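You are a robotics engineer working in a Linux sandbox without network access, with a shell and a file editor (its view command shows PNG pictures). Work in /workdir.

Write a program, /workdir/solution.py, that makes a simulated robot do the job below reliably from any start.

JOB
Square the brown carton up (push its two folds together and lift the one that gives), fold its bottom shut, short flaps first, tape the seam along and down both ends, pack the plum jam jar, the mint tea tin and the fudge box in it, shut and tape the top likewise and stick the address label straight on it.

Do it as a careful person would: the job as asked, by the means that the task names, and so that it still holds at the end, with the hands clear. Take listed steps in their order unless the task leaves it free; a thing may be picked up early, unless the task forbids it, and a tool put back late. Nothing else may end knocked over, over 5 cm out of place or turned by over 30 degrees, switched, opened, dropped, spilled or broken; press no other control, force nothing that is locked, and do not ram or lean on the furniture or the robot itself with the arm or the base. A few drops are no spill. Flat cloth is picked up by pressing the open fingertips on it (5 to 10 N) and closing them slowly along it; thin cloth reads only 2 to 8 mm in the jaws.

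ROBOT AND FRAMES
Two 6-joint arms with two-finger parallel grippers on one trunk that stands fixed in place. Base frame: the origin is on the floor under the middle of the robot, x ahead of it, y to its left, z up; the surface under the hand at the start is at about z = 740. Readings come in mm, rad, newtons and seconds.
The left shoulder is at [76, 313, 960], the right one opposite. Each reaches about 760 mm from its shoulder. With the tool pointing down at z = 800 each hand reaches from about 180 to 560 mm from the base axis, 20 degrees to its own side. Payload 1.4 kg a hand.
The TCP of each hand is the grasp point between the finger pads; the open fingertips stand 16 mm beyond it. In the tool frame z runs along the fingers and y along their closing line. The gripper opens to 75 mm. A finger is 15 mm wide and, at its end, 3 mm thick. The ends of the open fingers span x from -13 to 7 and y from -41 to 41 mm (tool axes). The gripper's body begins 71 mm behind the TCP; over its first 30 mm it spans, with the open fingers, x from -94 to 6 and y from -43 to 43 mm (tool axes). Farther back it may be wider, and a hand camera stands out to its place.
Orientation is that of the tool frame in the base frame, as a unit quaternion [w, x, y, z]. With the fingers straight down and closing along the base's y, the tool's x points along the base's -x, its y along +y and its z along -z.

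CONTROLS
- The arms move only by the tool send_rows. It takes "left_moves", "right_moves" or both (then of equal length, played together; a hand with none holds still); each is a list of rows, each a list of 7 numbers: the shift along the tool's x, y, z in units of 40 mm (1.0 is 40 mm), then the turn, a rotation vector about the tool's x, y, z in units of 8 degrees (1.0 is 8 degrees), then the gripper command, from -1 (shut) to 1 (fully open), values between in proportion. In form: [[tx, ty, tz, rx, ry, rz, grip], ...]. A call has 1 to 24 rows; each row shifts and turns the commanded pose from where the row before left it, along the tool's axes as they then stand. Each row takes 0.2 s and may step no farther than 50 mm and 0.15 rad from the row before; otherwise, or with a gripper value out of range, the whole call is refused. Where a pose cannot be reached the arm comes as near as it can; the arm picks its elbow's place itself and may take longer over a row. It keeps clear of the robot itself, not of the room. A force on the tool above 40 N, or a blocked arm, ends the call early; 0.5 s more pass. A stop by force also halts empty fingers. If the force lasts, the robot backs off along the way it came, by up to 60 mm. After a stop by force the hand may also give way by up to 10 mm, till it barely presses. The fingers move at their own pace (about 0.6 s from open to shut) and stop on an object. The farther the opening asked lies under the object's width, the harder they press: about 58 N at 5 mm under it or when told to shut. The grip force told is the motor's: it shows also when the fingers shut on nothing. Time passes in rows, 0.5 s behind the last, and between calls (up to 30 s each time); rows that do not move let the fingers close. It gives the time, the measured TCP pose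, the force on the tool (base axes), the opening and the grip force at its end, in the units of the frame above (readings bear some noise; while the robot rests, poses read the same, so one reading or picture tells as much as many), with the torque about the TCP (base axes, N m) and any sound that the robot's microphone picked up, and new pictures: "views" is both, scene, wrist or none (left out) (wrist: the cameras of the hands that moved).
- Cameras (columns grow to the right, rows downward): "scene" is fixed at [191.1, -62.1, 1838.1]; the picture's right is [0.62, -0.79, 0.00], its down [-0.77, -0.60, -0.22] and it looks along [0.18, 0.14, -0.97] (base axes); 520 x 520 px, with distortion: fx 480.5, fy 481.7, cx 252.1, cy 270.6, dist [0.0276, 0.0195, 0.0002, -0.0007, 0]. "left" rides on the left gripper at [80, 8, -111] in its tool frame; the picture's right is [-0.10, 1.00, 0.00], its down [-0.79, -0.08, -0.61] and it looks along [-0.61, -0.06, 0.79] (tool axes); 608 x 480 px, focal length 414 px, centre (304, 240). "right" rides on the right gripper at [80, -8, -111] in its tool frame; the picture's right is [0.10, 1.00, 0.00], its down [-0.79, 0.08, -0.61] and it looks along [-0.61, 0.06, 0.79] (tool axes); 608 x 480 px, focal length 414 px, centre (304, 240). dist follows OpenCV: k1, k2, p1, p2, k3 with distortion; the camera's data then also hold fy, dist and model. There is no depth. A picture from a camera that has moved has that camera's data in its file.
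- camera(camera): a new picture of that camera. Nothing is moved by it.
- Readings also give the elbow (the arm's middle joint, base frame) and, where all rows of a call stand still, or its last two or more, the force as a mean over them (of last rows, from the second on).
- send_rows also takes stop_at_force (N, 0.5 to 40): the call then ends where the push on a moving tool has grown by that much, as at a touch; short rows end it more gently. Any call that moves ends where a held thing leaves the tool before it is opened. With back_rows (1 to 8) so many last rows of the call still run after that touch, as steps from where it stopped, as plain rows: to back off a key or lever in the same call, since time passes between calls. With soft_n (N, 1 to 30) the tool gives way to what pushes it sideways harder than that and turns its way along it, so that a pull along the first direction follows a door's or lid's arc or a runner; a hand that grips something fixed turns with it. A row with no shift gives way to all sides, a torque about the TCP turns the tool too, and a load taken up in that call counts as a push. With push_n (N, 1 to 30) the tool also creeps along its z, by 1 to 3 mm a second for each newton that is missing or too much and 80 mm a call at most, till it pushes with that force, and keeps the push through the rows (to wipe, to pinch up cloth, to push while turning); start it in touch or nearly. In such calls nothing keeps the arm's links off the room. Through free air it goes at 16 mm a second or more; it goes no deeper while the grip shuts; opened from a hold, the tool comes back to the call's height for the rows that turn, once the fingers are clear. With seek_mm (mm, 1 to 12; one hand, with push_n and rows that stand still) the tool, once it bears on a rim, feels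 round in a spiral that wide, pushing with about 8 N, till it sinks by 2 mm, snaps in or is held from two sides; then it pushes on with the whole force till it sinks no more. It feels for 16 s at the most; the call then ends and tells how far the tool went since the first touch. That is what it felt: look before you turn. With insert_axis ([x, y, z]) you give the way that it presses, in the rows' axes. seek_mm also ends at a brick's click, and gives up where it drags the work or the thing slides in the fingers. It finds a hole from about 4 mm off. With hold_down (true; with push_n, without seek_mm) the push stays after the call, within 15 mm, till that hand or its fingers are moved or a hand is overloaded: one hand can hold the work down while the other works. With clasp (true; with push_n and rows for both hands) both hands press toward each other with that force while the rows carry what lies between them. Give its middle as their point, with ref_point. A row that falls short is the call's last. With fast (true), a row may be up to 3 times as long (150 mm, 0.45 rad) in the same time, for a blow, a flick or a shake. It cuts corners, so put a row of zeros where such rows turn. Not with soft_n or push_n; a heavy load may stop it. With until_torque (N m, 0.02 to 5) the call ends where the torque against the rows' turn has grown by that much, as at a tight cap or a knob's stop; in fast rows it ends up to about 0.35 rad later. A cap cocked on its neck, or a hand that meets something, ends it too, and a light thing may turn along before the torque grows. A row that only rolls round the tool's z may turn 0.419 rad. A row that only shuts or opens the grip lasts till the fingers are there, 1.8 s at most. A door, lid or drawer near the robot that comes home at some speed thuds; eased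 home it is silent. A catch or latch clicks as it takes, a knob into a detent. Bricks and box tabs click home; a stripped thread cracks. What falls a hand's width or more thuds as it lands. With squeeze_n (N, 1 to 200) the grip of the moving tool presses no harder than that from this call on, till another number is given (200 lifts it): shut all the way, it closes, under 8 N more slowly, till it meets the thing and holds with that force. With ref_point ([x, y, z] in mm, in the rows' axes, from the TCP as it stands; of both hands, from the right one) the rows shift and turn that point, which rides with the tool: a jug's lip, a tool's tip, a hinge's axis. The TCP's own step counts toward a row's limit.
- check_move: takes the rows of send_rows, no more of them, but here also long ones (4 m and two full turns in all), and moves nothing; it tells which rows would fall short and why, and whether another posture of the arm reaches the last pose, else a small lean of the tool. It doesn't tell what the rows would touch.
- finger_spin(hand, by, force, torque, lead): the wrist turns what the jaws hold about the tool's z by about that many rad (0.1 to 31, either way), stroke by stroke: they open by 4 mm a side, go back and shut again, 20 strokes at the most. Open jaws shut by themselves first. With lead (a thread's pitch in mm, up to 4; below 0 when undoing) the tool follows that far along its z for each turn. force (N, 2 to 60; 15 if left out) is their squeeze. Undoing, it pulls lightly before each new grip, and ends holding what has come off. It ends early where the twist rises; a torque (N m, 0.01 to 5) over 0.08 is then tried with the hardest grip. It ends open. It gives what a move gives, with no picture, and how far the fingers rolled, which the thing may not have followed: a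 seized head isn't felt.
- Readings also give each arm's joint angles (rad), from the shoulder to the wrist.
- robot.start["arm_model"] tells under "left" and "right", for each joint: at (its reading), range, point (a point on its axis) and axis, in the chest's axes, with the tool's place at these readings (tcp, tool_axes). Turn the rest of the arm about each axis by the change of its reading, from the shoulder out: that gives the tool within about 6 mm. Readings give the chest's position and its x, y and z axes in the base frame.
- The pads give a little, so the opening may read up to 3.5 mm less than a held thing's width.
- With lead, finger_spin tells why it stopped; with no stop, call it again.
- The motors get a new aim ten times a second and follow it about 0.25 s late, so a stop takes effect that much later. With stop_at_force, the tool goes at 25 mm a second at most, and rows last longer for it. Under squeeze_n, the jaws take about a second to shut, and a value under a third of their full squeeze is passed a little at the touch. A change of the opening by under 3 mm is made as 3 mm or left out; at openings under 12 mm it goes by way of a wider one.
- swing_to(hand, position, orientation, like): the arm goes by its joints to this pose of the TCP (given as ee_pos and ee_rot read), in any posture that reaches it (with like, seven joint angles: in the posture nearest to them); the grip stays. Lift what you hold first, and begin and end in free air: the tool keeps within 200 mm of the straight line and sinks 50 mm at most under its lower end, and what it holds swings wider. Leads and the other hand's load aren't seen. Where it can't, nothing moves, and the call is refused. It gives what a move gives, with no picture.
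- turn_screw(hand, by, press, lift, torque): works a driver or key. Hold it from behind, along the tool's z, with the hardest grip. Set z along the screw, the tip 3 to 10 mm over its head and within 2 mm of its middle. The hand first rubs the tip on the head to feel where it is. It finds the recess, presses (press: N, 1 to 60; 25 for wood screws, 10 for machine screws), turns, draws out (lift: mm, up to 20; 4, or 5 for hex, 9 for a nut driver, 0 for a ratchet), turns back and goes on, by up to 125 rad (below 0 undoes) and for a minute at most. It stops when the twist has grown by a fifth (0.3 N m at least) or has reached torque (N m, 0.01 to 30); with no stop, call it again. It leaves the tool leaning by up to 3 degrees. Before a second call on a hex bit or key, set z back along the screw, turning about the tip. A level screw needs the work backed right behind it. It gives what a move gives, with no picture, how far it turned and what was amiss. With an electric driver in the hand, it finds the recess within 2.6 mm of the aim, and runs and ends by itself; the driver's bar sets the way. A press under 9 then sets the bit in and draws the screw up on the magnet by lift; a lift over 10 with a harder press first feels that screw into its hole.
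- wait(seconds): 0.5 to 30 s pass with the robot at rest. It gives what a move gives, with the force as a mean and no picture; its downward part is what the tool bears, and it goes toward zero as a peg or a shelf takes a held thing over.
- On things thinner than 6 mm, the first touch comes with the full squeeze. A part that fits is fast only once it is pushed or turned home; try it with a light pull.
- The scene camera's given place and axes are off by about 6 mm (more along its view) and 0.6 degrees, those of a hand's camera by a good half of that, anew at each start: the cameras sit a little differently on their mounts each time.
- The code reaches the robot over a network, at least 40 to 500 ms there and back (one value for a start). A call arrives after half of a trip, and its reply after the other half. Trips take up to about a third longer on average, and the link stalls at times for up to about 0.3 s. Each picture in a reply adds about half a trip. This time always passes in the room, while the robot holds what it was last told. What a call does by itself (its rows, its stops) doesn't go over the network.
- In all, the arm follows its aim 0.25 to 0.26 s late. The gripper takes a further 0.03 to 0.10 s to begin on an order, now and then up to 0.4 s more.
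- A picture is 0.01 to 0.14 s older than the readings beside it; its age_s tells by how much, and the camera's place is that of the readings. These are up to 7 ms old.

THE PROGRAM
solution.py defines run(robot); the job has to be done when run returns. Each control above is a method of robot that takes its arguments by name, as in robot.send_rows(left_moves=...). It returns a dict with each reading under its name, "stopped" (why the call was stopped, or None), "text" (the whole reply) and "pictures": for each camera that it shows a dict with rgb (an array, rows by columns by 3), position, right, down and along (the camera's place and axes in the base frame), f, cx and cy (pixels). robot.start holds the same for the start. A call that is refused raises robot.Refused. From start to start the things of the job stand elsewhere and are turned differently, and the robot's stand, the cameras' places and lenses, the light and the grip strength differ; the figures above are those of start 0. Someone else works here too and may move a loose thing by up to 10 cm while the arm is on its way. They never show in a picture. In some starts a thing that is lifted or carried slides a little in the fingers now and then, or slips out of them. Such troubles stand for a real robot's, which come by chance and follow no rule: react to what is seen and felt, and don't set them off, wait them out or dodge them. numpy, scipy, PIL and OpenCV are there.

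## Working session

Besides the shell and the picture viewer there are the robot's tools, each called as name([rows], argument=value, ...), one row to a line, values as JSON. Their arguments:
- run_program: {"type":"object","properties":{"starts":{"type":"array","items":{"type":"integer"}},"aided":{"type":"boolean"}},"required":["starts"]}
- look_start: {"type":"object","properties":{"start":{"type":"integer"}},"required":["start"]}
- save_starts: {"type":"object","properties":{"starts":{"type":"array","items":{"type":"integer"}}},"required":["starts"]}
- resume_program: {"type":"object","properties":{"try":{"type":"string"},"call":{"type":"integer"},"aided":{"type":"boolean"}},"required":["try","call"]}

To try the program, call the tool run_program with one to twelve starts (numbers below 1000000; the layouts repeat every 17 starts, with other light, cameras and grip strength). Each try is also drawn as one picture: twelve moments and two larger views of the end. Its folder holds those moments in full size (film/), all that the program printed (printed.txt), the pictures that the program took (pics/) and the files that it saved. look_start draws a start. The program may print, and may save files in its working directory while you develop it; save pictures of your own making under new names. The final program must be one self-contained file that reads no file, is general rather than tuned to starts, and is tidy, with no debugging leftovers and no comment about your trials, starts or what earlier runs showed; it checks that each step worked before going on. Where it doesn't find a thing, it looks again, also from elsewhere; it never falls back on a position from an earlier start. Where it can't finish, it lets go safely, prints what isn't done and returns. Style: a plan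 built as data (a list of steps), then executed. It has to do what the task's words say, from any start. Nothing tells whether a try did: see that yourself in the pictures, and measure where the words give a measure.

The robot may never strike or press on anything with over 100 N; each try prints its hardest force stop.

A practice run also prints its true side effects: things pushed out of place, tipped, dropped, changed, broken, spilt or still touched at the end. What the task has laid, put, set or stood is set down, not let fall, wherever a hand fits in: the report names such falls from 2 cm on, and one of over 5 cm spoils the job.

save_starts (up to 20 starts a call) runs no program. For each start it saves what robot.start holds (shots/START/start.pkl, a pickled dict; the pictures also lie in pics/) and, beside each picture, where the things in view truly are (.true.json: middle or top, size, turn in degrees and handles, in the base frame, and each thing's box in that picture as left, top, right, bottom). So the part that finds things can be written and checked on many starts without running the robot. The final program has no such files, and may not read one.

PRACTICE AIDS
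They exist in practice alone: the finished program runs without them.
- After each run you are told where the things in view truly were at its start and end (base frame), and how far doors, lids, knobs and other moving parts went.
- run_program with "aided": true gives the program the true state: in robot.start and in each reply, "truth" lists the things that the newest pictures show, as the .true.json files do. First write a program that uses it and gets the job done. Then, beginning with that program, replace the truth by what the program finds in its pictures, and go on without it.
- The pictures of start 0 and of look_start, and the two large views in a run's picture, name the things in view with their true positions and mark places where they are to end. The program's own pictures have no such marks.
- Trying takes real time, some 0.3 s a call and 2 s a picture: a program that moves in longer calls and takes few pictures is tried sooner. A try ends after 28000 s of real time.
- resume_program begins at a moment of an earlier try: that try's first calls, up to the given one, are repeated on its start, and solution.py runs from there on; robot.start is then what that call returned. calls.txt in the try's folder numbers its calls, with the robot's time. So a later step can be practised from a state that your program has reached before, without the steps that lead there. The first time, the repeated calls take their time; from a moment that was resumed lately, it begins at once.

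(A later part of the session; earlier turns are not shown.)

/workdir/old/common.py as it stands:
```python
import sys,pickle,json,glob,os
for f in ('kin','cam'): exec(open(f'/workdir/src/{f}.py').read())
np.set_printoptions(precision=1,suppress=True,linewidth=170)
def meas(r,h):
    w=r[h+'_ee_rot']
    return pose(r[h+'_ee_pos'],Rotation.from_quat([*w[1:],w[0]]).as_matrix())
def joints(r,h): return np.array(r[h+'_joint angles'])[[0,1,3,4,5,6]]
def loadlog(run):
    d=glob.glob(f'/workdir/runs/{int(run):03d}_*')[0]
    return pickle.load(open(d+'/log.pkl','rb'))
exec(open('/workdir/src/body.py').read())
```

```bash
cd /workdir && cat src/kin.py src/cam.py
```

```text
import contextlib
import itertools
import re

import cv2
import numpy as np
from scipy.optimize import least_squares
from scipy.spatial.transform import Rotation

# ---------------------------------------------------------------- geometry (mm, degrees)

X, Y, Z = np.eye(3)
HANDS = ("left", "right")
OTHER = {"left": "right", "right": "left"}
FINGERS_DOWN = np.diag([-1.0, 1.0, -1.0])


class Failed(Exception):
    """A step could not be done."""


class Blocked(Failed):
    """No free way was found; nothing has moved."""


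def vec(*a):
    return np.array(a, float)


def norm(v):
    return np.linalg.norm(v, axis=-1)


def unit(v):
    v = np.asarray(v, float)
    return v / norm(v)[..., None]


def sin(deg):
    return np.sin(np.radians(deg))


def cos(deg):
    return np.cos(np.radians(deg))


def bearing(v):
    return np.degrees(np.arctan2(v[1], v[0]))


def wrap(deg, period=360.0):
    return (deg + period / 2) % period - period / 2


def about(k, rad):
    """Rotation matrices about the k-th axis."""
    c, s = np.cos(rad), np.sin(rad)
    i, j = (k + 1) % 3, (k + 2) % 3
    R = np.zeros(np.shape(rad) + (3, 3))
    R[..., k, k] = 1
    R[..., i, i] = R[..., j, j] = c
    R[..., i, j], R[..., j, i] = -s, s
    return R


def rx(deg):
    return about(0, np.radians(deg))


def ry(deg):
    return about(1, np.radians(deg))


def rz(deg):
    return about(2, np.radians(deg))


def rotvec(R):
    return np.degrees(Rotation.from_matrix(R).as_rotvec())


def from_rotvec(deg):
    return Rotation.from_rotvec(np.radians(deg)).as_matrix()


def pose(p=(0, 0, 0), R=np.eye(3)):
    p = np.asarray(p, float)
    T = np.zeros(np.broadcast_shapes(p.shape[:-1], R.shape[:-2]) + (4, 4))
    T[..., :3, :3], T[..., :3, 3], T[..., 3, 3] = R, p, 1
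    return T


def flat(x, y, yaw=0.0, z=0.0):
    return pose(np.stack(np.broadcast_arrays(x, y, z), -1), rz(yaw))


def inv(T):
    return np.linalg.inv(T)


def apply(T, p):
    return np.asarray(p, float) @ T[:3, :3].T + T[:3, 3]


def shifted(T, d):
    return pose(T[..., :3, 3] + d, T[..., :3, :3])


def blend(A, B, s):
    return pose(A[:3, 3] * (1 - s) + B[:3, 3] * s,
                A[:3, :3] @ from_rotvec(s * rotvec(A[:3, :3].T @ B[:3, :3])))


def gap(A, B):
    """Distance and angle between two poses."""
    return norm(A[:3, 3] - B[:3, 3]), norm(rotvec(A[:3, :3].T @ B[:3, :3]))


def turned(R):
    return pose((0, 0, 0), R)


def axes_zx(z, x):
    z = unit(z)
    x = unit(x - z * np.sum(x * z, -1, keepdims=True))
    return np.stack([x, np.cross(z, x), z], -1)


def down(yaw=0.0, lean=0.0, roll=0.0):
    """Fingers down; lean swings the tips towards yaw, roll turns the hand about its fingers."""
    return rz(yaw) @ ry(-np.asarray(lean)) @ rz(roll) @ FINGERS_DOWN


def grid(*values):
    """All combinations of the values, one array for each."""
    return np.array(list(itertools.product(*values)), float).T


# ---------------------------------------------------------------- arm model (joints in rad)

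SIDE = {"left": -1.0, "right": 1.0}
LOW = vec(-2.583, -1.536, 0.035, -1.536, 0.035, -2.059)
HIGH = vec(3.019, 2.059, 3.054, 1.536, 3.107, 2.059)
STIFFNESS = vec(80, 80, 80, 10, 10, 10)
UPPER, FORE, FORE_UP, WRIST, REACH, CRANK = 264.0, 245.0, 60.0, 74.0, 166.3, 44.0
TOOL_AT_ZERO = np.column_stack([-Z, Y, X])
BASE_SHIFT = {hand: np.zeros(3) for hand in HANDS}  # set by the calibration


def arm_base(hand):
    return vec(60.0, -300.0 * SIDE[hand], 960.0) + BASE_SHIFT[hand]


def chain(hand, q):
    """Tool pose, a point on each joint's axis, and each axis."""
    s, q = SIDE[hand], np.moveaxis(q, -1, 0)
    R1 = about(2, s * q[0])
    shoulder = arm_base(hand) + R1 @ (20.0 * X)
    elbow = shoulder + R1 @ about(1, q[1]) @ (UPPER * Z)
    pitch = q[1] + q[2] - np.pi / 2
    wrist = elbow + R1 @ about(1, pitch) @ vec(FORE, 0, FORE_UP)
    R4 = R1 @ about(1, pitch + q[3])
    centre = wrist + R4 @ (WRIST * X)
    R = R4 @ about(2, -s * (q[4] - np.pi / 2)) @ about(0, s * q[5]) @ TOOL_AT_ZERO
    across = R1[..., 1]
    points = np.stack([0 * centre + arm_base(hand), shoulder, elbow, wrist, centre, centre], -2)
    axes = np.stack([s * R1[..., 2], across, across, across, -s * R4[..., 2], s * R[..., 2]], -2)
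    return pose(centre + R @ vec(CRANK, 0, REACH), R), points, axes


def fk(hand, q):
    return chain(hand, q)[0]


def ik(hand, T):
    """Joint angles of the elbow-up posture; beyond reach the elbow comes out straight."""
    s, R = SIDE[hand], T[..., :3, :3]
    w = T[..., :3, 3] - R @ vec(CRANK, 0, REACH) - arm_base(hand)
    a = np.arctan2(w[..., 1], w[..., 0])
    M = about(2, -a) @ R @ TOOL_AT_ZERO.T
    pitch = np.arctan2(-M[..., 2, 0], M[..., 0, 0])
    pitch = pitch + 2 * np.pi * (pitch < -np.pi / 2)
    r = norm(w[..., :2]) - 20.0 - WRIST * np.cos(pitch)
    h = w[..., 2] + WRIST * np.sin(pitch)
    d, fore = np.hypot(r, h), np.hypot(FORE, FORE_UP)
    q2 = np.arctan2(r, h) - np.arccos(np.clip((UPPER**2 + d * d - fore**2) / (2 * UPPER * d), -1, 1))
    q3 = np.arccos(np.clip((d * d - UPPER**2 - fore**2) / (2 * UPPER * fore), -1, 1)) + np.arctan2(FORE_UP, FORE)
    return np.stack([s * a, q2, q3, pitch - q2 - q3 + np.pi / 2,
                     np.pi / 2 - s * np.arcsin(np.clip(M[..., 1, 0], -1, 1)),
                     s * np.arctan2(-M[..., 1, 2], M[..., 1, 1])], -1)


def margin(q):
    """How far the joints stand inside their ranges and the arm's stretch."""
    return np.minimum(np.minimum(q - LOW, HIGH - q).min(-1), q[..., 2] - 0.45)


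def torques(hand, q, force, point):
    _, p, a = chain(hand, q)
    lever = (np.asarray(point)[..., None, :] - p) / 1000.0
    return np.sum(a * np.cross(lever, np.asarray(force)[..., None, :]), -1)


def give(hand, T, direction):
    """By how many mm the fingertips yield to a newton."""
    return 1000 * np.sum(torques(hand, ik(hand, T), direction, T[..., :3, 3]) ** 2 / STIFFNESS, -1)


def loaded(hand, T, force, point=(-3.0, 0.0, 16.0)):
    """The aim with which the soft arm stands at T while it exerts force at a point of the tool."""
    q = ik(hand, T)
    return fk(hand, q + torques(hand, q, force, T[..., :3, :3] @ point + T[..., :3, 3]) / STIFFNESS)

# ---------------------------------------------------------------- cameras


JAW_OUTLINE = ((8, 18, 3), (-12, 18, 3), (8, -52, 24), (-96, -52, 24))


class View:
    """One picture with the camera that took it."""

    def __init__(self, pic):
        self.rgb = np.asarray(pic["rgb"])
        self.K = np.array([[pic["f"], 0, pic["cx"]], [0, pic.get("fy", pic["f"]), pic["cy"]], [0, 0, 1.0]])
        self.dist = np.array(pic.get("dist", np.zeros(5)), float)
        u, _, vt = np.linalg.svd(np.column_stack([pic["right"], pic["down"], pic["along"]]))
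        self.T = pose(pic["position"], u @ vt)
        self.hand, self.covers = None, []

    def free_mask(self, pad=4.0):
        """255 where the hand's own gripper does not show."""
        mask = np.full(self.rgb.shape[:2], 255, np.uint8)
        if not self.hand:
            return mask
        for s in (1, -1):
            corners = [(x, s * (self.opening / 2 + y), z) for x, z, thick in JAW_OUTLINE for y in (-pad, thick + pad)]
            c = apply(inv(self.held), corners) + vec(0, -pad, 0)
            px = c[:, :2] / c[:, 2:] * self.K[0, 0] + self.K[:2, 2]
            cv2.fillConvexPoly(mask, cv2.convexHull(px.astype(np.int32)), 0)
        mask[-105:] = 0
        return mask

    def project(self, pts):
        c = apply(inv(self.T), pts)
        z = np.maximum(c[..., 2], 1.0)
        x, y = c[..., 0] / z, c[..., 1] / z
        k1, k2, p1, p2, k3 = self.dist
        r2 = np.minimum(x * x + y * y, 1.5)
        g = 1 + r2 * (k1 + r2 * (k2 + r2 * k3))
        xd = x * g + 2 * p1 * x * y + p2 * (r2 + 2 * x * x)
        yd = y * g + p1 * (r2 + 2 * y * y) + 2 * p2 * x * y
        return np.stack([self.K[0, 0] * xd + self.K[0, 2] - 0.5, self.K[1, 1] * yd + self.K[1, 2] - 0.5], -1)

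    def rays(self, px):
        px = np.asarray(px, float)
        n = cv2.undistortPoints((px + 0.5).reshape(-1, 1, 2), self.K, self.dist).reshape(px.shape)
        return np.concatenate([n, np.ones(px.shape[:-1] + (1,))], -1) @ self.T[:3, :3].T

    def on_level(self, px, z):
        d = self.rays(px)
        return self.T[:3, 3] + d * ((z - self.T[2, 3]) / d[..., 2])[..., None]

    def sample(self, pts, img=None, border=0):
        px = self.project(pts).astype(np.float32)
        return cv2.remap(self.rgb if img is None else img, px[..., 0], px[..., 1], cv2.INTER_LINEAR,
                         borderValue=border)
```

```bash
cd /workdir && cat src/body.py src/carton.py src/gun.py src/turn.py
```

```text
# ---------------------------------------------------------------- shapes and clearance

TABLE = 740.0
OPEN = 75.0
TIP = vec(-3.0, 0.0, 16.0)
TOE = vec(5.0, 0.0, 15.0)  # the corner of the fingers' ends on the camera's side
FINGERTIP = np.array([  # x, y beyond the pad, z, radius
    [-10, 1.5, 13, 3], [4, 1.5, 13, 3], [-15, 3, 4, 4], [-6, 3, 4, 4], [3, 3, 4, 4]], float)
FINGER = np.array([
    [-22, 5, -7, 6], [-11, 5, -7, 6], [1, 5, -7, 6], [-33, 8, -21, 8], [-17, 8, -21, 8], [-1, 8, -21, 8],
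    [-50, 10, -37, 10], [-27, 10, -37, 10], [-3, 10, -37, 10], [-86, 12, -54, 13], [-60, 12, -54, 13],
    [-33, 12, -54, 13], [-6, 12, -54, 13], [3, 20, -54, 5], [3, 15, -38, 4]], float)
PALM = np.array([[x, y, -72, 15] for x in (-83, -46, -9) for y in (-31, 0, 31)]
                + [[x, y, -62, 6] for x in (-90, 2) for y in (-39, 39)] + [[-84, 0, -94, 16], [-44, 0, -105, 31], [-44, 0, -135, 31], [-44, 0, -168, 31]]
                + [[x, 0, -118, 7] for x in (0, 20, 40, 60)] + [[86, 0, -115, 22]], float)
N_TIP, N_FINGER = 2 * len(FINGERTIP), 2 * (len(FINGERTIP) + len(FINGER))
LINK_RADII = vec(38, 36, 30, 36, 36, 32, 32, 34, 38, 42, 48, 40, 40, 50, 50)
NOTHING = np.zeros((0, 4))


YAW, LEAN, TWIST = grid(range(-180, 180, 15), range(0, 91, 10), range(-180, 180, 20))
YAW, LEAN, TWIST = (a[(LEAN > 0) | (YAW == 0)] for a in (YAW, LEAN, TWIST))
ATTITUDES = down(YAW, LEAN, TWIST - YAW)


def tip_at(p, R):
    """The tool pose that puts the middle of the fingers' ends at p."""
    return pose(np.asarray(p, float) - R @ TIP, R)


def overhang(normal, R):
    """How far the corners of the shut fingers' ends stand out against a surface's normal."""
    return np.sum(np.abs(np.sum(R * normal[..., None], -2)) * vec(9, 3, 0), -1, keepdims=True)


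def touch_at(p, normal, R):
    """The tool pose in which the shut fingers' ends just touch a surface at p."""
    return tip_at(p + normal * overhang(normal, R), R)


def toes(p, towards, slant, lean, side):
    """Poses with the toe at p, the fingers' flat slanting towards a direction, and the fingers leaning across it."""
    R = axes_zx(towards * sin(slant)[:, None] - Z * cos(slant)[:, None], side[:, None] * np.cross(Z, towards)) @ ry(-lean)
    return pose(p - R @ TOE, R)


def hand_balls(opening):
    jaws = [(part + vec(0, opening / 2, 0, 0)) * vec(1, s, 1, 1) for part in (FINGERTIP, FINGER) for s in (1, -1)]
    return np.vstack(jaws + [PALM])


def placed(T, balls):
    p = balls[:, :3] @ np.swapaxes(T[..., :3, :3], -1, -2) + T[..., None, :3, 3]
    return np.concatenate([p, np.broadcast_to(balls[:, 3:], p.shape[:-1] + (1,))], -1)


def body(hand, q, opening, load=NOTHING):
    """Spheres round the fingertips, the fingers, the hand, the arm and the load, in this order."""
    T, p, a = chain(hand, q)
    p, a = np.moveaxis(p, -2, 0), np.moveaxis(a, -2, 0)
    ahead = -SIDE[hand] * a[4]
    pts = [p[4] + ahead * 50, p[4] + ahead * 72, (p[3] + p[4]) / 2, p[3] + a[3] * 15, p[3] - a[3] * 15]
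    pts += [p[3] + (p[2] - p[3]) * s for s in (0.15, 0.32, 0.5, 0.7, 0.85, 1.0)]
    pts += [p[2] + (p[1] - p[2]) * s for s in (0.3, 0.6, 1.0)] + [p[0] - 40 * Z]
    pts = np.stack(pts, -2)
    links = np.concatenate([pts, np.broadcast_to(LINK_RADII[:, None], pts.shape[:-1] + (1,))], -1)
    return np.concatenate([placed(T, hand_balls(opening)), links, placed(T, load)], -2)


class Box:
    def __init__(self, T, size):
        self.T, self.half = T, np.asarray(size, float) / 2

    def distance(self, balls):
        d = np.abs((balls[..., :3] - self.T[:3, 3]) @ self.T[:3, :3]) - self.half
        return (norm(np.maximum(d, 0)) + np.minimum(d.max(-1), 0) - balls[..., 3]).min(-1)

    def hides(self, points, eye):
        start, d = apply(inv(self.T), points), (eye - points) @ self.T[:3, :3] + 1e-9
        near, far = np.sort([(-self.half - start) / d, (self.half - start) / d], 0)
        return np.maximum(near.max(-1), 3 / norm(d)) < np.minimum(far.min(-1), 1)


class Balls:
    def __init__(self, balls):
        self.balls = balls

    def distance(self, balls):
        a, b = balls[..., :3], self.balls[:, :3]
        squared = np.sum(a * a, -1)[..., None] + np.sum(b * b, -1) - 2 * a @ b.T
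        return ((np.sqrt(np.maximum(squared, 0)) - self.balls[:, 3]).min(-1) - balls[..., 3]).min(-1)

    def hides(self, points, eye):
        d, centres = unit(points - eye), self.balls[:, :3] - eye
        depth = np.clip(d @ centres.T, 0, norm(points - eye)[:, None] - 3)
        return (norm(centres - depth[..., None] * d[:, None]) < self.balls[:, 3]).any(-1)


class Chest(Box):
    """The plate that carries the arms; their own mounts do not count against it."""

    def __init__(self):
        super().__init__(pose((59, 0, 860)), (238, 840, 72))

    def distance(self, balls):
        return super().distance(balls + (balls[..., 3:] == LINK_RADII[-1]) * vec(0, 0, 500, 0))


def standing(T, size, foot=TABLE):
    """A box that stands where T does."""
    return Box(pose((T[0, 3], T[1, 3], foot + size[2] / 2), T[:3, :3]), size)


def clearance(balls, shapes):
    return np.min([s.distance(balls) for s in shapes] + [np.full(balls.shape[:-2], 999.0)], 0)


LATTICE = grid(np.linspace(-1, 1, 7), (-1, 1), np.linspace(-1, 1, 4)).T
CHEST = Chest()
TABLETOP = Box(pose((500, 0, TABLE - 100)), (3000, 3000, 200))


# ---------------------------------------------------------------- paths

def between(a, b, step=0.04):
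    return np.linspace(a, b, int(np.abs(b - a).max() / step) + 2)


def find_path(start, goal, room, rng):
    """Joint waypoints from start to goal; room tells for postures how much clearance they have to spare."""
    ends = np.minimum(room(np.array([start, goal])), 0) - 1.5

    def free(a, b):
        q = between(a, b)
        allowed = [slack * np.clip(1.5 - np.abs(q - end).max(1) / 0.25, 0, 1) for end, slack in zip((start, goal), ends)]
        return np.all(room(q) >= np.minimum(*allowed))

    trees = [[(start, None)], [(goal, None)]]
    path = [start, goal] if free(start, goal) else None
    for n in range(2500):
        if path:
            break
        grown, far = trees[n % 2], trees[1 - n % 2]
        aim = start + (goal - start) * rng.random() + rng.normal(0, 0.25 + n / 1500, 6) - vec(0, 0.2, 0.1, 0, 0, 0)
        near = min(grown, key=lambda node: norm(node[0] - aim))
        aim = near[0] + (aim - near[0]) * min(1, rng.uniform(0.15, 0.9) / norm(aim - near[0]))
        aim = np.clip(aim, np.maximum(LOW, vec(-9, -9, 0.5, -9, -9, -9)) + 0.12, HIGH - 0.12)
        if not free(near[0], aim):
            continue
        grown.append((aim, near))
        meet = min(far, key=lambda node: norm(node[0] - aim))
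        if free(aim, meet[0]):
            halves = [[], []]
            for half, node in zip(halves, (grown[-1], meet)[::-1 if n % 2 else 1]):
                while node:
                    half.append(node[0])
                    node = node[1]
            path = halves[0][::-1] + halves[1]
    if not path:
        raise Blocked("no free way for the arm")
    short = [path[0]]
    while len(path) > 1:
        path = path[next((k for k in range(len(path) - 1, 1, -1) if free(path[0], path[k])), 1):]
        short.append(path[0])
    return short

# ---------------------------------------------------------------- the carton's shape

LONG, SHORT, BOARD, FLAP = 220.0, 150.0, 3.5, 76.0
WALL_LENGTH = vec(LONG, SHORT, LONG, SHORT)
HALF_DEPTH = vec(50.5, 47.0, 50.5, 47.0)
LYING = np.column_stack([-Y, Z, -X])


def panel_frames(shear, flaps):
    """Frames of the four walls, then of the upper and the lower flaps: x along the hinge, y inward, z outward."""
    shear, flaps = np.asarray(shear, float)[..., None], np.asarray(flaps, float)
    across = vec(-1, 0, 1, 0) * SHORT / 2
    walls = flat(vec(0, 1, 0, -1) * LONG / 2 + across * cos(shear), across * sin(shear),
                 vec(0, 0, 180, 180) + vec(0, 1, 0, 1) * shear)
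    upper = walls @ pose(HALF_DEPTH[:, None] * Z, rx(-flaps[..., :4]))
    lower = walls @ turned(ry(180)) @ pose(HALF_DEPTH[:, None] * Z, rx(-flaps[..., 4:]))
    return np.concatenate(np.broadcast_arrays(walls, upper, lower), -3)


def lying_pose(place, shear):
    """The carton's frame when it lies on the wall whose middle is at place (x, y, yaw), its bottom to the robot."""
    offset = np.stack(np.broadcast_arrays(0.0, -SHORT / 2 * cos(shear), TABLE + BOARD + SHORT / 2 * sin(shear)), -1)
    return flat(*place) @ pose(offset, LYING)


class Carton:
    """Walls 0 and 2 are the long ones. Flaps 0 to 3 are at the end being worked on; 0 degrees is open, 90 shut."""

    def __init__(self, T, shear=90.0, flaps=(0,) * 8):
        self.T, self.shear, self.flaps = T, shear, np.array(flaps, float)

    @property
    def taped(self):
        return self.flaps[4:].min() > 60

    def frames(self):
        return self.T @ panel_frames(self.shear, self.flaps)

    def shapes(self, but=()):
        parts = [((0, -BOARD / 2, 0), (a, BOARD, 2 * h)) for a, h in zip(WALL_LENGTH, HALF_DEPTH)]
        parts += [((0, -BOARD / 2, FLAP / 2), (a - 2 * BOARD, BOARD, FLAP)) for a in np.tile(WALL_LENGTH, 2)]
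        return [Box(F @ pose(p), size) for k, (F, (p, size)) in enumerate(zip(self.frames(), parts)) if k not in but]

    def base(self):
        """Place (x, y, yaw) of the wall that the lying carton rests on."""
        return vec(*self.frames()[0, :2, 3], bearing(-self.T[:3, 2]))

# ---------------------------------------------------------------- the tape gun

# The gun's frame: origin in the handle's middle, x towards the roll, y to its upper side, z up as it lies.
ROLL, ROLLER = vec(119.5, 22.5, 0), vec(229, -41.5, 0)
ROLL_RADIUS, ROLLER_RADIUS, GUN_LEVEL = 55.0, 12.5, TABLE + 29
GUN_WEIGHT, GUN_MIDDLE = 4.0, vec(110, 0, -5)
GUN_BALLS = np.array([(x, 0, 0, 14) for x in range(-48, 60, 20)]
                     + [(*(ROLL + p), 15) for z in (-14, 14) for p in circle(40, z, 10)]
                     + [(*(ROLLER + (x, y, z)), 12) for x, y in ((0, 0), (-8, 18), (-35, 12), (-65, 16)) for z in (-17, 17)])
TAPING_GRASP = pose((38, 0, -6), down(0, 10, 180))
SHIFTING_GRASPS = pose((22, 0, -4), down(0, np.arange(20, 51, 10)))


def lying_gun(place):
    return flat(*place, GUN_LEVEL)


def pick_and_place(starts, ends, lift):
    """Hand poses for moving a thing: before the grasp, at it, lifted, over the goal, at it, and withdrawn."""
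    return np.stack([starts @ pose(-60 * Z), starts, shifted(starts, lift * Z), shifted(ends, lift * Z), ends,
                     ends @ pose(-60 * Z)], -3)


def plan_gun_shift(job, start, goal):
    A, B = lying_gun(start), lying_gun(goal)
    way = np.vstack([placed(blend(A, B, s), GUN_BALLS) for s in np.linspace(0.25, 1, 4)])
    if clearance(way, job.shapes(("gun", "table"))) < 12:
        raise Failed("no room for the tape gun")
    job.need_table(*apply(B, [ROLL + 30 * X, ROLL - 50 * Y, ROLL - 50 * X, ROLLER]))
    return job.best("right", pick_and_place(A @ SHIFTING_GRASPS, B @ SHIFTING_GRASPS, 14), 55, but=("gun", "arm"), touching=("table",))


def plan_gun_grasp(job, place):
    T = lying_gun(place) @ TAPING_GRASP
    return job.best("right", np.array([[T @ pose(-60 * Z), T, shifted(T, 110 * Z)]]), 55, but=("gun", "arm"), touching=("table",))


def gun_spot(job, home):
    """A place near the gun's own where it can be taken the other way round, as taping needs."""
    dx, dy, yaw = grid(range(-60, 101, 20), range(-120, 61, 20), range(20, 91, 10))
    spots = home + np.c_[dx, dy, yaw]
    grasps = lying_gun(spots.T) @ TAPING_GRASP
    cost = norm((spots - home) * (1, 1, 2)) / 400 - np.minimum(margin(ik("right", grasps)), 0.3) / 0.15
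    return job.best_place(spots[np.argsort(cost)][:300], lambda spot: (plan_gun_grasp(job, spot), plan_gun_shift(job, home, spot)), 6)


def take_handle(job, above, T):
    job.travel("right", above, 55)
    job.ease(right=T)
    job.grasp("right", 15, 27, "the tape gun's handle", above)
    job.arms["right"].weight = GUN_WEIGHT, apply(inv(T) @ lying_gun(job.gun), GUN_MIDDLE)


def leave_handle(job, T, place):
    job.move(step=8, hold=1, right=T)
    job.release("right", 55, T @ pose(-60 * Z))
    job.gun, job.things["gun"] = place, [Balls(placed(lying_gun(place), GUN_BALLS))]


def shift_gun(job, goal):
    path = plan_gun_shift(job, job.gun, goal)
    take_handle(job, *path[:2])
    job.move(step=12, turn=5, right=path[2:4])
    leave_handle(job, path[4], goal)


def take_gun(job):
    path = plan_gun_grasp(job, job.gun)
    take_handle(job, *path[:2])
    del job.things["gun"]
    job.arms["right"].load = placed(inv(TAPING_GRASP), GUN_BALLS)
    job.move(step=15, hold=1, right=path[2])
    job.arms["right"].weigh()


def gun_at(seam, x, z, steep):
    """The gun with its roller at x along the seam and z over it, and its handle raised by steep."""
    R = ry(-np.asarray(steep, float)) @ np.column_stack([-X, Z, Y])
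    return seam @ pose(np.stack(np.broadcast_arrays(x, 0, z), -1) - R @ ROLLER, R)

# ---------------------------------------------------------------- turning the carton

def upright(place, shut_below=False):
    """The frame of a carton that stands at place (x, y, yaw), on its open flaps or on its shut end."""
    return flat(*place, TABLE + (HALF_DEPTH[0] + BOARD if shut_below else FLAP_END))


def corners(carton):
    return np.vstack([apply(b.T, grid((-1, 1), (-1, 1), (-1, 1)).T * b.half) for b in carton.shapes()])


def tumbling(carton, goal, lifts):
    """The carton on its way to the goal, its lowest corner that high over the table."""
    way = [Carton(blend(carton.T, goal, s), carton.shear, carton.flaps) for s in np.linspace(0, 1, len(lifts))]
    for c, lift in zip(way, lifts):
        c.T = shifted(c.T, (TABLE + lift - corners(c)[:, 2].min()) * Z)
    return way


def plan_standing_up(job, carton, place):
    way = tumbling(carton, upright(place), (0, 5, 15, 20, 20, 15, 0))
    for c in way[1:]:
        job.need_room(c.shapes(), 10)
    job.need_table(*corners(way[-1]))
    along, slant, side, first, last = grid((-35, 0, 35), range(-60, 61, 10), (0, 180), (-8, -16, -24), (-8, 0, 8, 14))
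    cost = abs(along) / 100 + abs(slant) / 120 + abs(first) / 40 + abs(last) / 20
    grasp = pinches(along, slant, side)
    bends = np.outer((1, 0.6, 0.2, 0, 0, 0, 0), first) + np.outer((0, 0, 0, 0, 0.3, 0.7, 1), last)
    poses = [c.frames()[6] @ turned(rx(-b)) @ grasp for c, b in zip(way, bends)]
    poses[0] = pose((way[0].frames()[6] @ grasp)[:, :3, 3], poses[0][:, :3, :3])
    paths = np.stack([poses[0] @ pose(-60 * Z), *poses, poses[-1] @ pose(-60 * Z)], 1)
    walls = [c.shapes(but=(6,)) for c in (way[0], *way, way[-1])]
    return job.best_of(lambda hand: (hand, job.best(hand, paths, 40, cost, also=walls, but=("arm", "carton"))), zip(HANDS))


def stand_up(job, place):
    """Pinch the upper long flap of the bottom and stand the carton on its other end."""
    hand, path = plan_standing_up(job, job.carton, place)
    job.park(OTHER[hand])
    job.travel(hand, path[0], 40)
    job.ease(**{hand: path[1]})
    job.grasp(hand, 1, 7, "the flap", path[0])
    job.move(step=14, turn=4, hold=1, **{hand: path[2:-1]})
    job.release(hand, 30, path[-1])
```

```bash
cd /workdir && cat exp/dev.py exp/aid.py exp/p1.py; cat tools/b tools/dry tools/build.sh tools/last tools/common.py
```

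```text
# ================================================================ development only
import pickle, json, os, time, traceback
np.set_printoptions(precision=1,suppress=True,linewidth=170)
_log=open('out.txt','w')
def print(*a): _log.write(' '.join(str(x) for x in a)+'\n'); _log.flush()
RESUME=None
_tr=open('trace.txt','w')
class Spy:
    def __init__(s,robot,n): s.robot=robot; s.start=robot.start; s.n=n; s.log=[]; s.Refused=robot.Refused; s.last=robot.start
    def __getattr__(s,name):
        def f(**kw):
            r=getattr(s.robot,name)(**kw); s.n+=1; s.last=r
            s.log.append(dict(n=s.n,name=name,r={k:v for k,v in r.items() if k!='pictures'}))
            if 'left_joint angles' in r and s.job:
                import sys; fr=sys._getframe(1)
                while fr.f_code.co_name in('call','move','grip','grasp','ease','<dictcomp>'): fr=fr.f_back
                o=f'{s.n} {fr.f_code.co_name}:{fr.f_lineno} t{r["time_s"]:.0f}'
                for h,a in s.job.arms.items():
                    a.read(r)
                    if h+'_moves' in kw or kw.get('hand')==h or name=='wait': o+=f' {h[0]} {apply(a.pose,TOE)} F{a.effort(TOE)} w{a.width:.0f}'
                s.log[-1]['order']={h:(ik(h,a.command),a.heading.copy(),ik(h,a.aim)-a.offset) for h,a in s.job.arms.items()}
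                _tr.write(' '.join(o.split())+'\n'); _tr.flush()
            if r.get('stopped'): print('  STOP',s.n,r['stopped'][:150])
            for l in r.get('text','').split('\n')[1:]:
                if ':' not in l[:50] and l.strip() or 'sound' in l or 'heard' in l: print('  NOTE',s.n,l[:150])
            return r
        return f
class _P(pickle.Pickler):
    def reducer_override(s,o):
        if isinstance(o,type) and globals().get(o.__name__) is o and o.__module__==Spy.__module__: return (_cls,(o.__name__,))
        return NotImplemented
    def persistent_id(s,o): return '_cls' if o is _cls else None
def _cls(n): return globals()[n]
class _U(pickle.Unpickler):
    def persistent_load(s,p): return _cls
def mark(job,name):
    d=dict(job.__dict__); d.pop('robot'); d['_base']=dict(BASE_SHIFT)
    with open(f'state_{name}.pkl','wb') as f: _P(f).dump((job.robot.n,d))
    print('== mark',name,'call',job.robot.n,'t',[e['r']['time_s'] for e in [{'r':{'time_s':0}}]+job.robot.log if 'time_s' in e['r']][-1],'real %.0f'%(time.time()-_t0))
def _rundir(run):
    import glob
    n,_,s=str(run).partition('_')
    return glob.glob(f'/workdir/runs/{int(n):03d}_'+(f'start{s}' if s else '*'))[0]
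def load_state(run,name):
    return _U(open(_rundir(run)+f'/state_{name}.pkl','rb')).load()
_t0=time.time()
def show(job,*hs):
    for h in hs or HANDS:
        a=job.arms[h]; print('  ',job.robot.n,h[0],'tip',a.tip,'e',a.pose[:3,3]-a.aim[:3,3],rotvec(a.pose[:3,:3]@a.aim[:3,:3].T),'F',a.effort(),'w',a.width)
def truth(job,cam='scene'):
    return {t['name']:t for t in job.call('camera',camera=cam).get('truth',[])}
def angles(t):
    o=[]
    for n,e in t.items():
        if n=='brown carton': o.append('C%s y%s t%s'%([int(x) for x in e['centre']],e['yaw'],e['tilt']))
        elif n.startswith('brown carton') and 'now' in e and (abs(e['now'])>3 or 'wall' in n) and n[13:]!='back wall': o.append(''.join(w[0] for w in n.split()[2:])+'=%d'%e['now'])
    print('     A',' '.join(sorted(o)))
def run(robot):
    job=JOB(robot); job.robot=Spy(robot,0); job.robot.job=job
    if RESUME:
        job.robot.n,d=load_state(*RESUME); job.__dict__.update(d); BASE_SHIFT.update(d['_base'])
        for a in job.arms.values(): a.__dict__.setdefault('weight',UNLOADED); a.__dict__.setdefault('holds',False)
    try: main(job)
    except Exception: print(traceback.format_exc()[-900:])
    finally: pickle.dump(job.robot.log,open('log.pkl','wb'))
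JOB=Body
def step(f,job,*a):
    try: return f(job,*a)
    except Failed as e:
        if not globals().get('DRY'): raise
        print('# dry',f.__name__,e)

# ---- truth stand-ins
def all_truth(job):
    t={}
    for e in job.robot.log:
        for x in e['r'].get('truth',[]): t[x['name']]=x
    return t
def true_carton(t,old=None):
    W=['front','right','back','left']; fl=np.zeros(8) if old is None else old[1].copy(); sh=2.0 if old is None else old[0]; A=[];B=[]
    for n,e in t.items():
        w=n.split()[2:]
        if not n.startswith('brown carton') or 'now' not in e: continue
        if w[1]=='wall': sh=180-e['now'] if w[0]=='back' else e['now']
        else: fl[W.index(w[0])+4*(w[1]=='top')]=e['now']
    S=Carton(np.eye(4),sh,fl).shapes()
    for n,e in t.items():
        w=n.split()[2:]
        if not n.startswith('brown carton') or w==['inside']: continue
        k=0 if not w else W.index(w[0])+{'wall':0,'bottom':4,'top':8}[w[1]]
        A.append(S[k].T[:3,3]); B.append(e['centre'])
        if 'axis' in e and k>3: A.append(Carton(np.eye(4),sh,fl).frames()[k,:3,3]); B.append(e['pivot'])
    A,B=np.array(A),np.array(B,float); R=Rotation.align_vectors(B-B.mean(0),A-A.mean(0))[0].as_matrix()
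    return pose(B.mean(0)-R@A.mean(0),R),sh,fl
def peek(job,cams=('scene',),say=True):
    if globals().get('DRY'): return job.carton
    t={}
    for c in cams: t.update(truth(job,c))
    T,sh,fl=true_carton(t,getattr(job,'_tc',None)); job._tc=(sh,fl)
    if T[2,2]<-0.7: T,sh,fl=T@turned(rx(180)),180-sh,fl[[6,5,4,7,2,1,0,3]]
    if say: print('  ',job.robot.n,'T',T[:3,3],'z',(T[:3,2]*100).round(),'x',(T[:3,0]*100).round(),'sh',sh,'fl',fl.astype(int))
    return Carton(T,sh,fl)
def true_things(job):
    t={x['name']:x for x in job.robot.start['truth']}; t.update(all_truth(job))
    F=lambda n:flat(*t[n]['centre'][:2],t[n]['yaw'])
    job.things.pop('unexplored',None)
    job.things['feeder']=[standing(F('label feeder'),(120,118,75)),standing(F('address label'),(76,114,8),810)]
    job.things['tray']=[standing(F('gift tray'),(200,170,12))]
    for n in ('plum jam jar','mint tea tin','fudge box'): job.things[n]=[standing(F(n),t[n]['size'],744)]
    job.things['gun']=[standing(F('blue tape gun'),(307,125,58))]
    P=job.points; P=P[(P[:,2]>830)&(P[:,2]<1010)&(P[:,0]<900)&(np.abs(P[:,1])<500)&(P[:,0]>560)]
    best=max((np.linalg.lstsq(np.c_[P[k,1:],np.ones(3)],P[k,0],rcond=None)[0] for k in job.rng.integers(len(P),size=(200,3))),key=lambda c:np.sum(np.abs(np.c_[P[:,1:],np.ones(len(P))]@c-P[:,0])<3))
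    P=P[np.abs(np.c_[P[:,1:],np.ones(len(P))]@best-P[:,0])<3]
    R=axes_zx(vec(1,-best[0],-best[1]),-Z); c=P.mean(0); y=P@R[:,1]; c=c+R[:,1]*((y.min()+y.max())/2-c@R[:,1]); c=c+R[:,0]*(872-c[2])/R[2,0]
    job.things['leaflet']=[Box(pose(c+R[:,2]*40,R),(310,460,80))]
    print('leaflet',c,R[:,2]*100,np.ptp(y)); job.t0=t
def see(job,*a,dry=None):
    job.carton=dry if dry and globals().get('DRY') else peek(job,*a); job.things['carton']=job.carton.shapes()
def watch(job): peek(job)
Body.watch=watch
def true_gun(job,cam='right'):
    if globals().get('DRY'): return job.gun
    t=truth(job,cam).get('blue tape gun'); print('   gun',t and {k:v for k,v in t.items() if k not in('name','size')})
    return t and vec(*t['handles'][0][:2],t['yaw'])
TABLE10=np.array([(265,-700),(265,190),(500,600),(1000,600),(1000,-700)],'f4')
DRY_=lambda: globals().get('DRY')
def gunshow(job):
    a=job.arms['right']; G=a.pose@inv(TAPING_GRASP); print('  ',job.robot.n,'h',G[:3,3],'c',apply(G,(93.5,16,0)),'r',apply(G,ROLLER),'F',a.effort(apply(inv(TAPING_GRASP),ROLLER)),'trim',a.trim*57,'W %.1f'%a.weight[0]); return G
def after(job,dry): see(job,('scene','left','right'),dry=dry)
def relshow(job,hand,k,opening):
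    if DRY_(): return
    c=peek(job,say=False); a=job.arms[hand]; E=apply(a.pose,finger_edges(opening)[0]); W=c.frames()[k]
    P=apply(inv(c.frames()[4+k]),E); toe=P[E[:,2].argmin()]
    print('   fl %.0f sh %.1f box'%(c.flaps[k],c.shear),apply(inv(job.carton.frames()[k]),W[:3,3])[:2],'toe',toe[1:],'F',a.effort(TOE)@W[:3,:3],'tilt %.1f'%np.degrees(np.arccos(c.T[2,2])),'legs',c.flaps[[4,6]],'w',a.width,[e['r'][hand+'_grip_force'] for e in job.robot.log if 'left_grip_force' in e['r']][-1])
RESUME=('29','square')
def main(job):
    job.table=TABLE10; job.gun=job.gun_home=vec(380,-511,1)
    stand_up(job,vec(440,10,-20)); after(job,Carton(upright((440,20,-20)),84)); mark(job,'up')
    for k in (3,1):
        fold_flap(job,k); after(job,folded(job.carton,{k:55})); mark(job,f'flap{k}')
        if k==3: crease_flap(job,k); after(job,folded(job.carton,{k:88})); mark(job,f'crease{k}')
    k=fold_first_long_flap(job,1); after(job,folded(job.carton,{k:48,1:87})); mark(job,'long1')
    if job.carton.flaps[k]<35 or job.carton.flaps[1]<75: return
    fold_flap(job,2-k); after(job,folded(job.carton,{2-k:48})); mark(job,'long2')
    if job.carton.flaps[2-k]<35: return
    spot=gun_spot(job,job.gun_home); print('spot',spot); job.park('left')
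    shift_gun(job,spot); job.gun=true_gun(job) 
    take_gun(job); gunshow(job); after(job,job.carton); mark(job,'gun')
    seam=seam_of(job.carton); S=END+20+TAB
    s=np.array([-S,-END-20,-END,-50,40,END,END+20,S]); st=np.array([78,78,78,78,45,30,30,30])
    P=taping_poses(seam,s,st); q=ik('right',P); print('# margins',margin(q).round(2).tolist(),job.room('right',q,22,but=('arm','carton')))
    others=body('right',q[:4],22,job.arms['right'].load).reshape(-1,4)
    job.worth=0; path=plan_hold_shut(job,job.carton,others); print('# hold',job.worth,apply(inv(seam),path[2,:3,3]),path[2,:3,2]@seam[:3,:3]*100,path[2,:3,0]@seam[:3,:3]*100,give('left',path[2],Z))
    hold_shut(job,path); after(job,folded(job.carton,{0:90,2:90})); show(job,'left'); mark(job,'hold')
    job.travel('right',taping_poses(seam,-S,78,35)); job.ease(right=taping_poses(seam,-S,78,15)); job.arms['right'].weigh(); gunshow(job); true_gun(job,'scene'); mark(job,'ready')
#!/bin/bash
cd /workdir; cat $(cat src/ORDER) exp/dev.py exp/aid.py exp/tapeaid.py $1 > solution.py; python3 tools/dry ${2:-4}
#!/usr/bin/env python3
# dry run of solution.py against a robot that goes where it is told
import os,sys,pickle,glob,numpy as np
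if sys.argv[1]=='no': compile(open('/workdir/solution.py').read(),'s','exec'); sys.exit()
os.makedirs('/tmp/dry',exist_ok=True); os.chdir('/tmp/dry')
g={'__name__':'sol'}; exec(compile(open('/workdir/solution.py').read(),'solution.py','exec'),g)
class Fake:
    class Refused(Exception): pass
    def __init__(s):
        s.start=pickle.load(open(f'/workdir/shots/{sys.argv[1]}/start.pkl','rb')); s.truth=[]
        if g['RESUME']:
            n=g['load_state'](*g['RESUME'])[0]; print('resume',os.path.basename(g['_rundir'](g['RESUME'][0])),'call',n)
    def __getattr__(s,n):
        def f(**kw):
            r=dict(s.start); r['stopped']=None; r['text']=''
            for k,rows in kw.items():
                if k.endswith('_moves'):
                    a=np.array(rows); assert len(a)<=24
                    if np.linalg.norm(a[:,:3],axis=1).max()>1.25 or np.linalg.norm(a[:,3:6],axis=1).max()>1.07: print('row too long',np.linalg.norm(a[:,:3],axis=1).max(),np.linalg.norm(a[:,3:6],axis=1).max())
            for h,a in J[0].arms.items():
                q=g['ik'](h,a.aim)-a.offset
                if n=='swing_to' and kw['hand']==h: q=np.delete(kw['like'],2)
                r[h+'_joint angles']=np.insert(q,2,0); r[h+'_grip_width']=a.opening
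            return r
        return f
J=[]; m=g['main']
def main(job): J.append(job); m(job)
def grasp(s,hand,a,b,*r,**k): s.grip(hand,(a+b)/2); s.arms[hand].holds=True
g['Body'].grasp=grasp
g['main']=main; g['DRY']=True
g['run'](Fake())
L=open('out.txt').read().split('\n')
t=[i for i,l in enumerate(L) if 'Traceback' in l or l.startswith('  File')]
print('\n'.join([l for l in L if l.startswith('#')]+(L[t[0]:][-9:] if t else [])))
#!/bin/bash
# usage: build.sh file1 file2 ... -> solution.py
cat "$@" > /workdir/solution.py
python3 -m py_compile /workdir/solution.py && echo built
#!/bin/bash
ls -d /workdir/runs/* | tail -1
import sys,pickle,json,glob,os,time
_src=''.join(open('/workdir/'+f).read() for f in open('/workdir/src/ORDER').read().split())
exec(_src)
np.set_printoptions(precision=1,suppress=True,linewidth=170)
def meas(r,h):
    w=r[h+'_ee_rot']
    return pose(r[h+'_ee_pos'],Rotation.from_quat([*w[1:],w[0]]).as_matrix())
def joints(r,h): return np.array(r[h+'_joint angles'])[[0,1,3,4,5,6]]
def rundir(run):
    run=str(run); n,_,s=run.partition('_')
    return glob.glob(f'/workdir/runs/{int(n):03d}_'+(f'start{s}' if s else '*'))[0]
def loadlog(run): return pickle.load(open(rundir(run)+'/log.pkl','rb'))
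def _cls(n): return globals()[n]
class _U(pickle.Unpickler):
    def persistent_load(s,p): return _cls
def load_state(run,name):
    d=_U(open(rundir(run)+f'/state_{name}.pkl','rb')).load()[1]
    BASE_SHIFT.update(d.get('_base',{h:np.zeros(3) for h in HANDS}))
    for v in d.get('views',[]):
        if not hasattr(v,'held'): v.held=inv(fk(v.hand,v.reading))@v.told; v.covers=[]
    return d
TRUTH=pickle.load(open('/workdir/tools/truth.pkl','rb'))
def offline(run,name):
    job=Body.__new__(Body); job.__dict__.update(load_state(run,name)); job.worth=0
    for a in job.arms.values(): a.__dict__.setdefault('weight',UNLOADED); a.__dict__.setdefault('holds',False)
    job.table=np.array([(265,-700),(265,190),(500,600),(1000,600),(1000,-700)],'f4')
    return job
```

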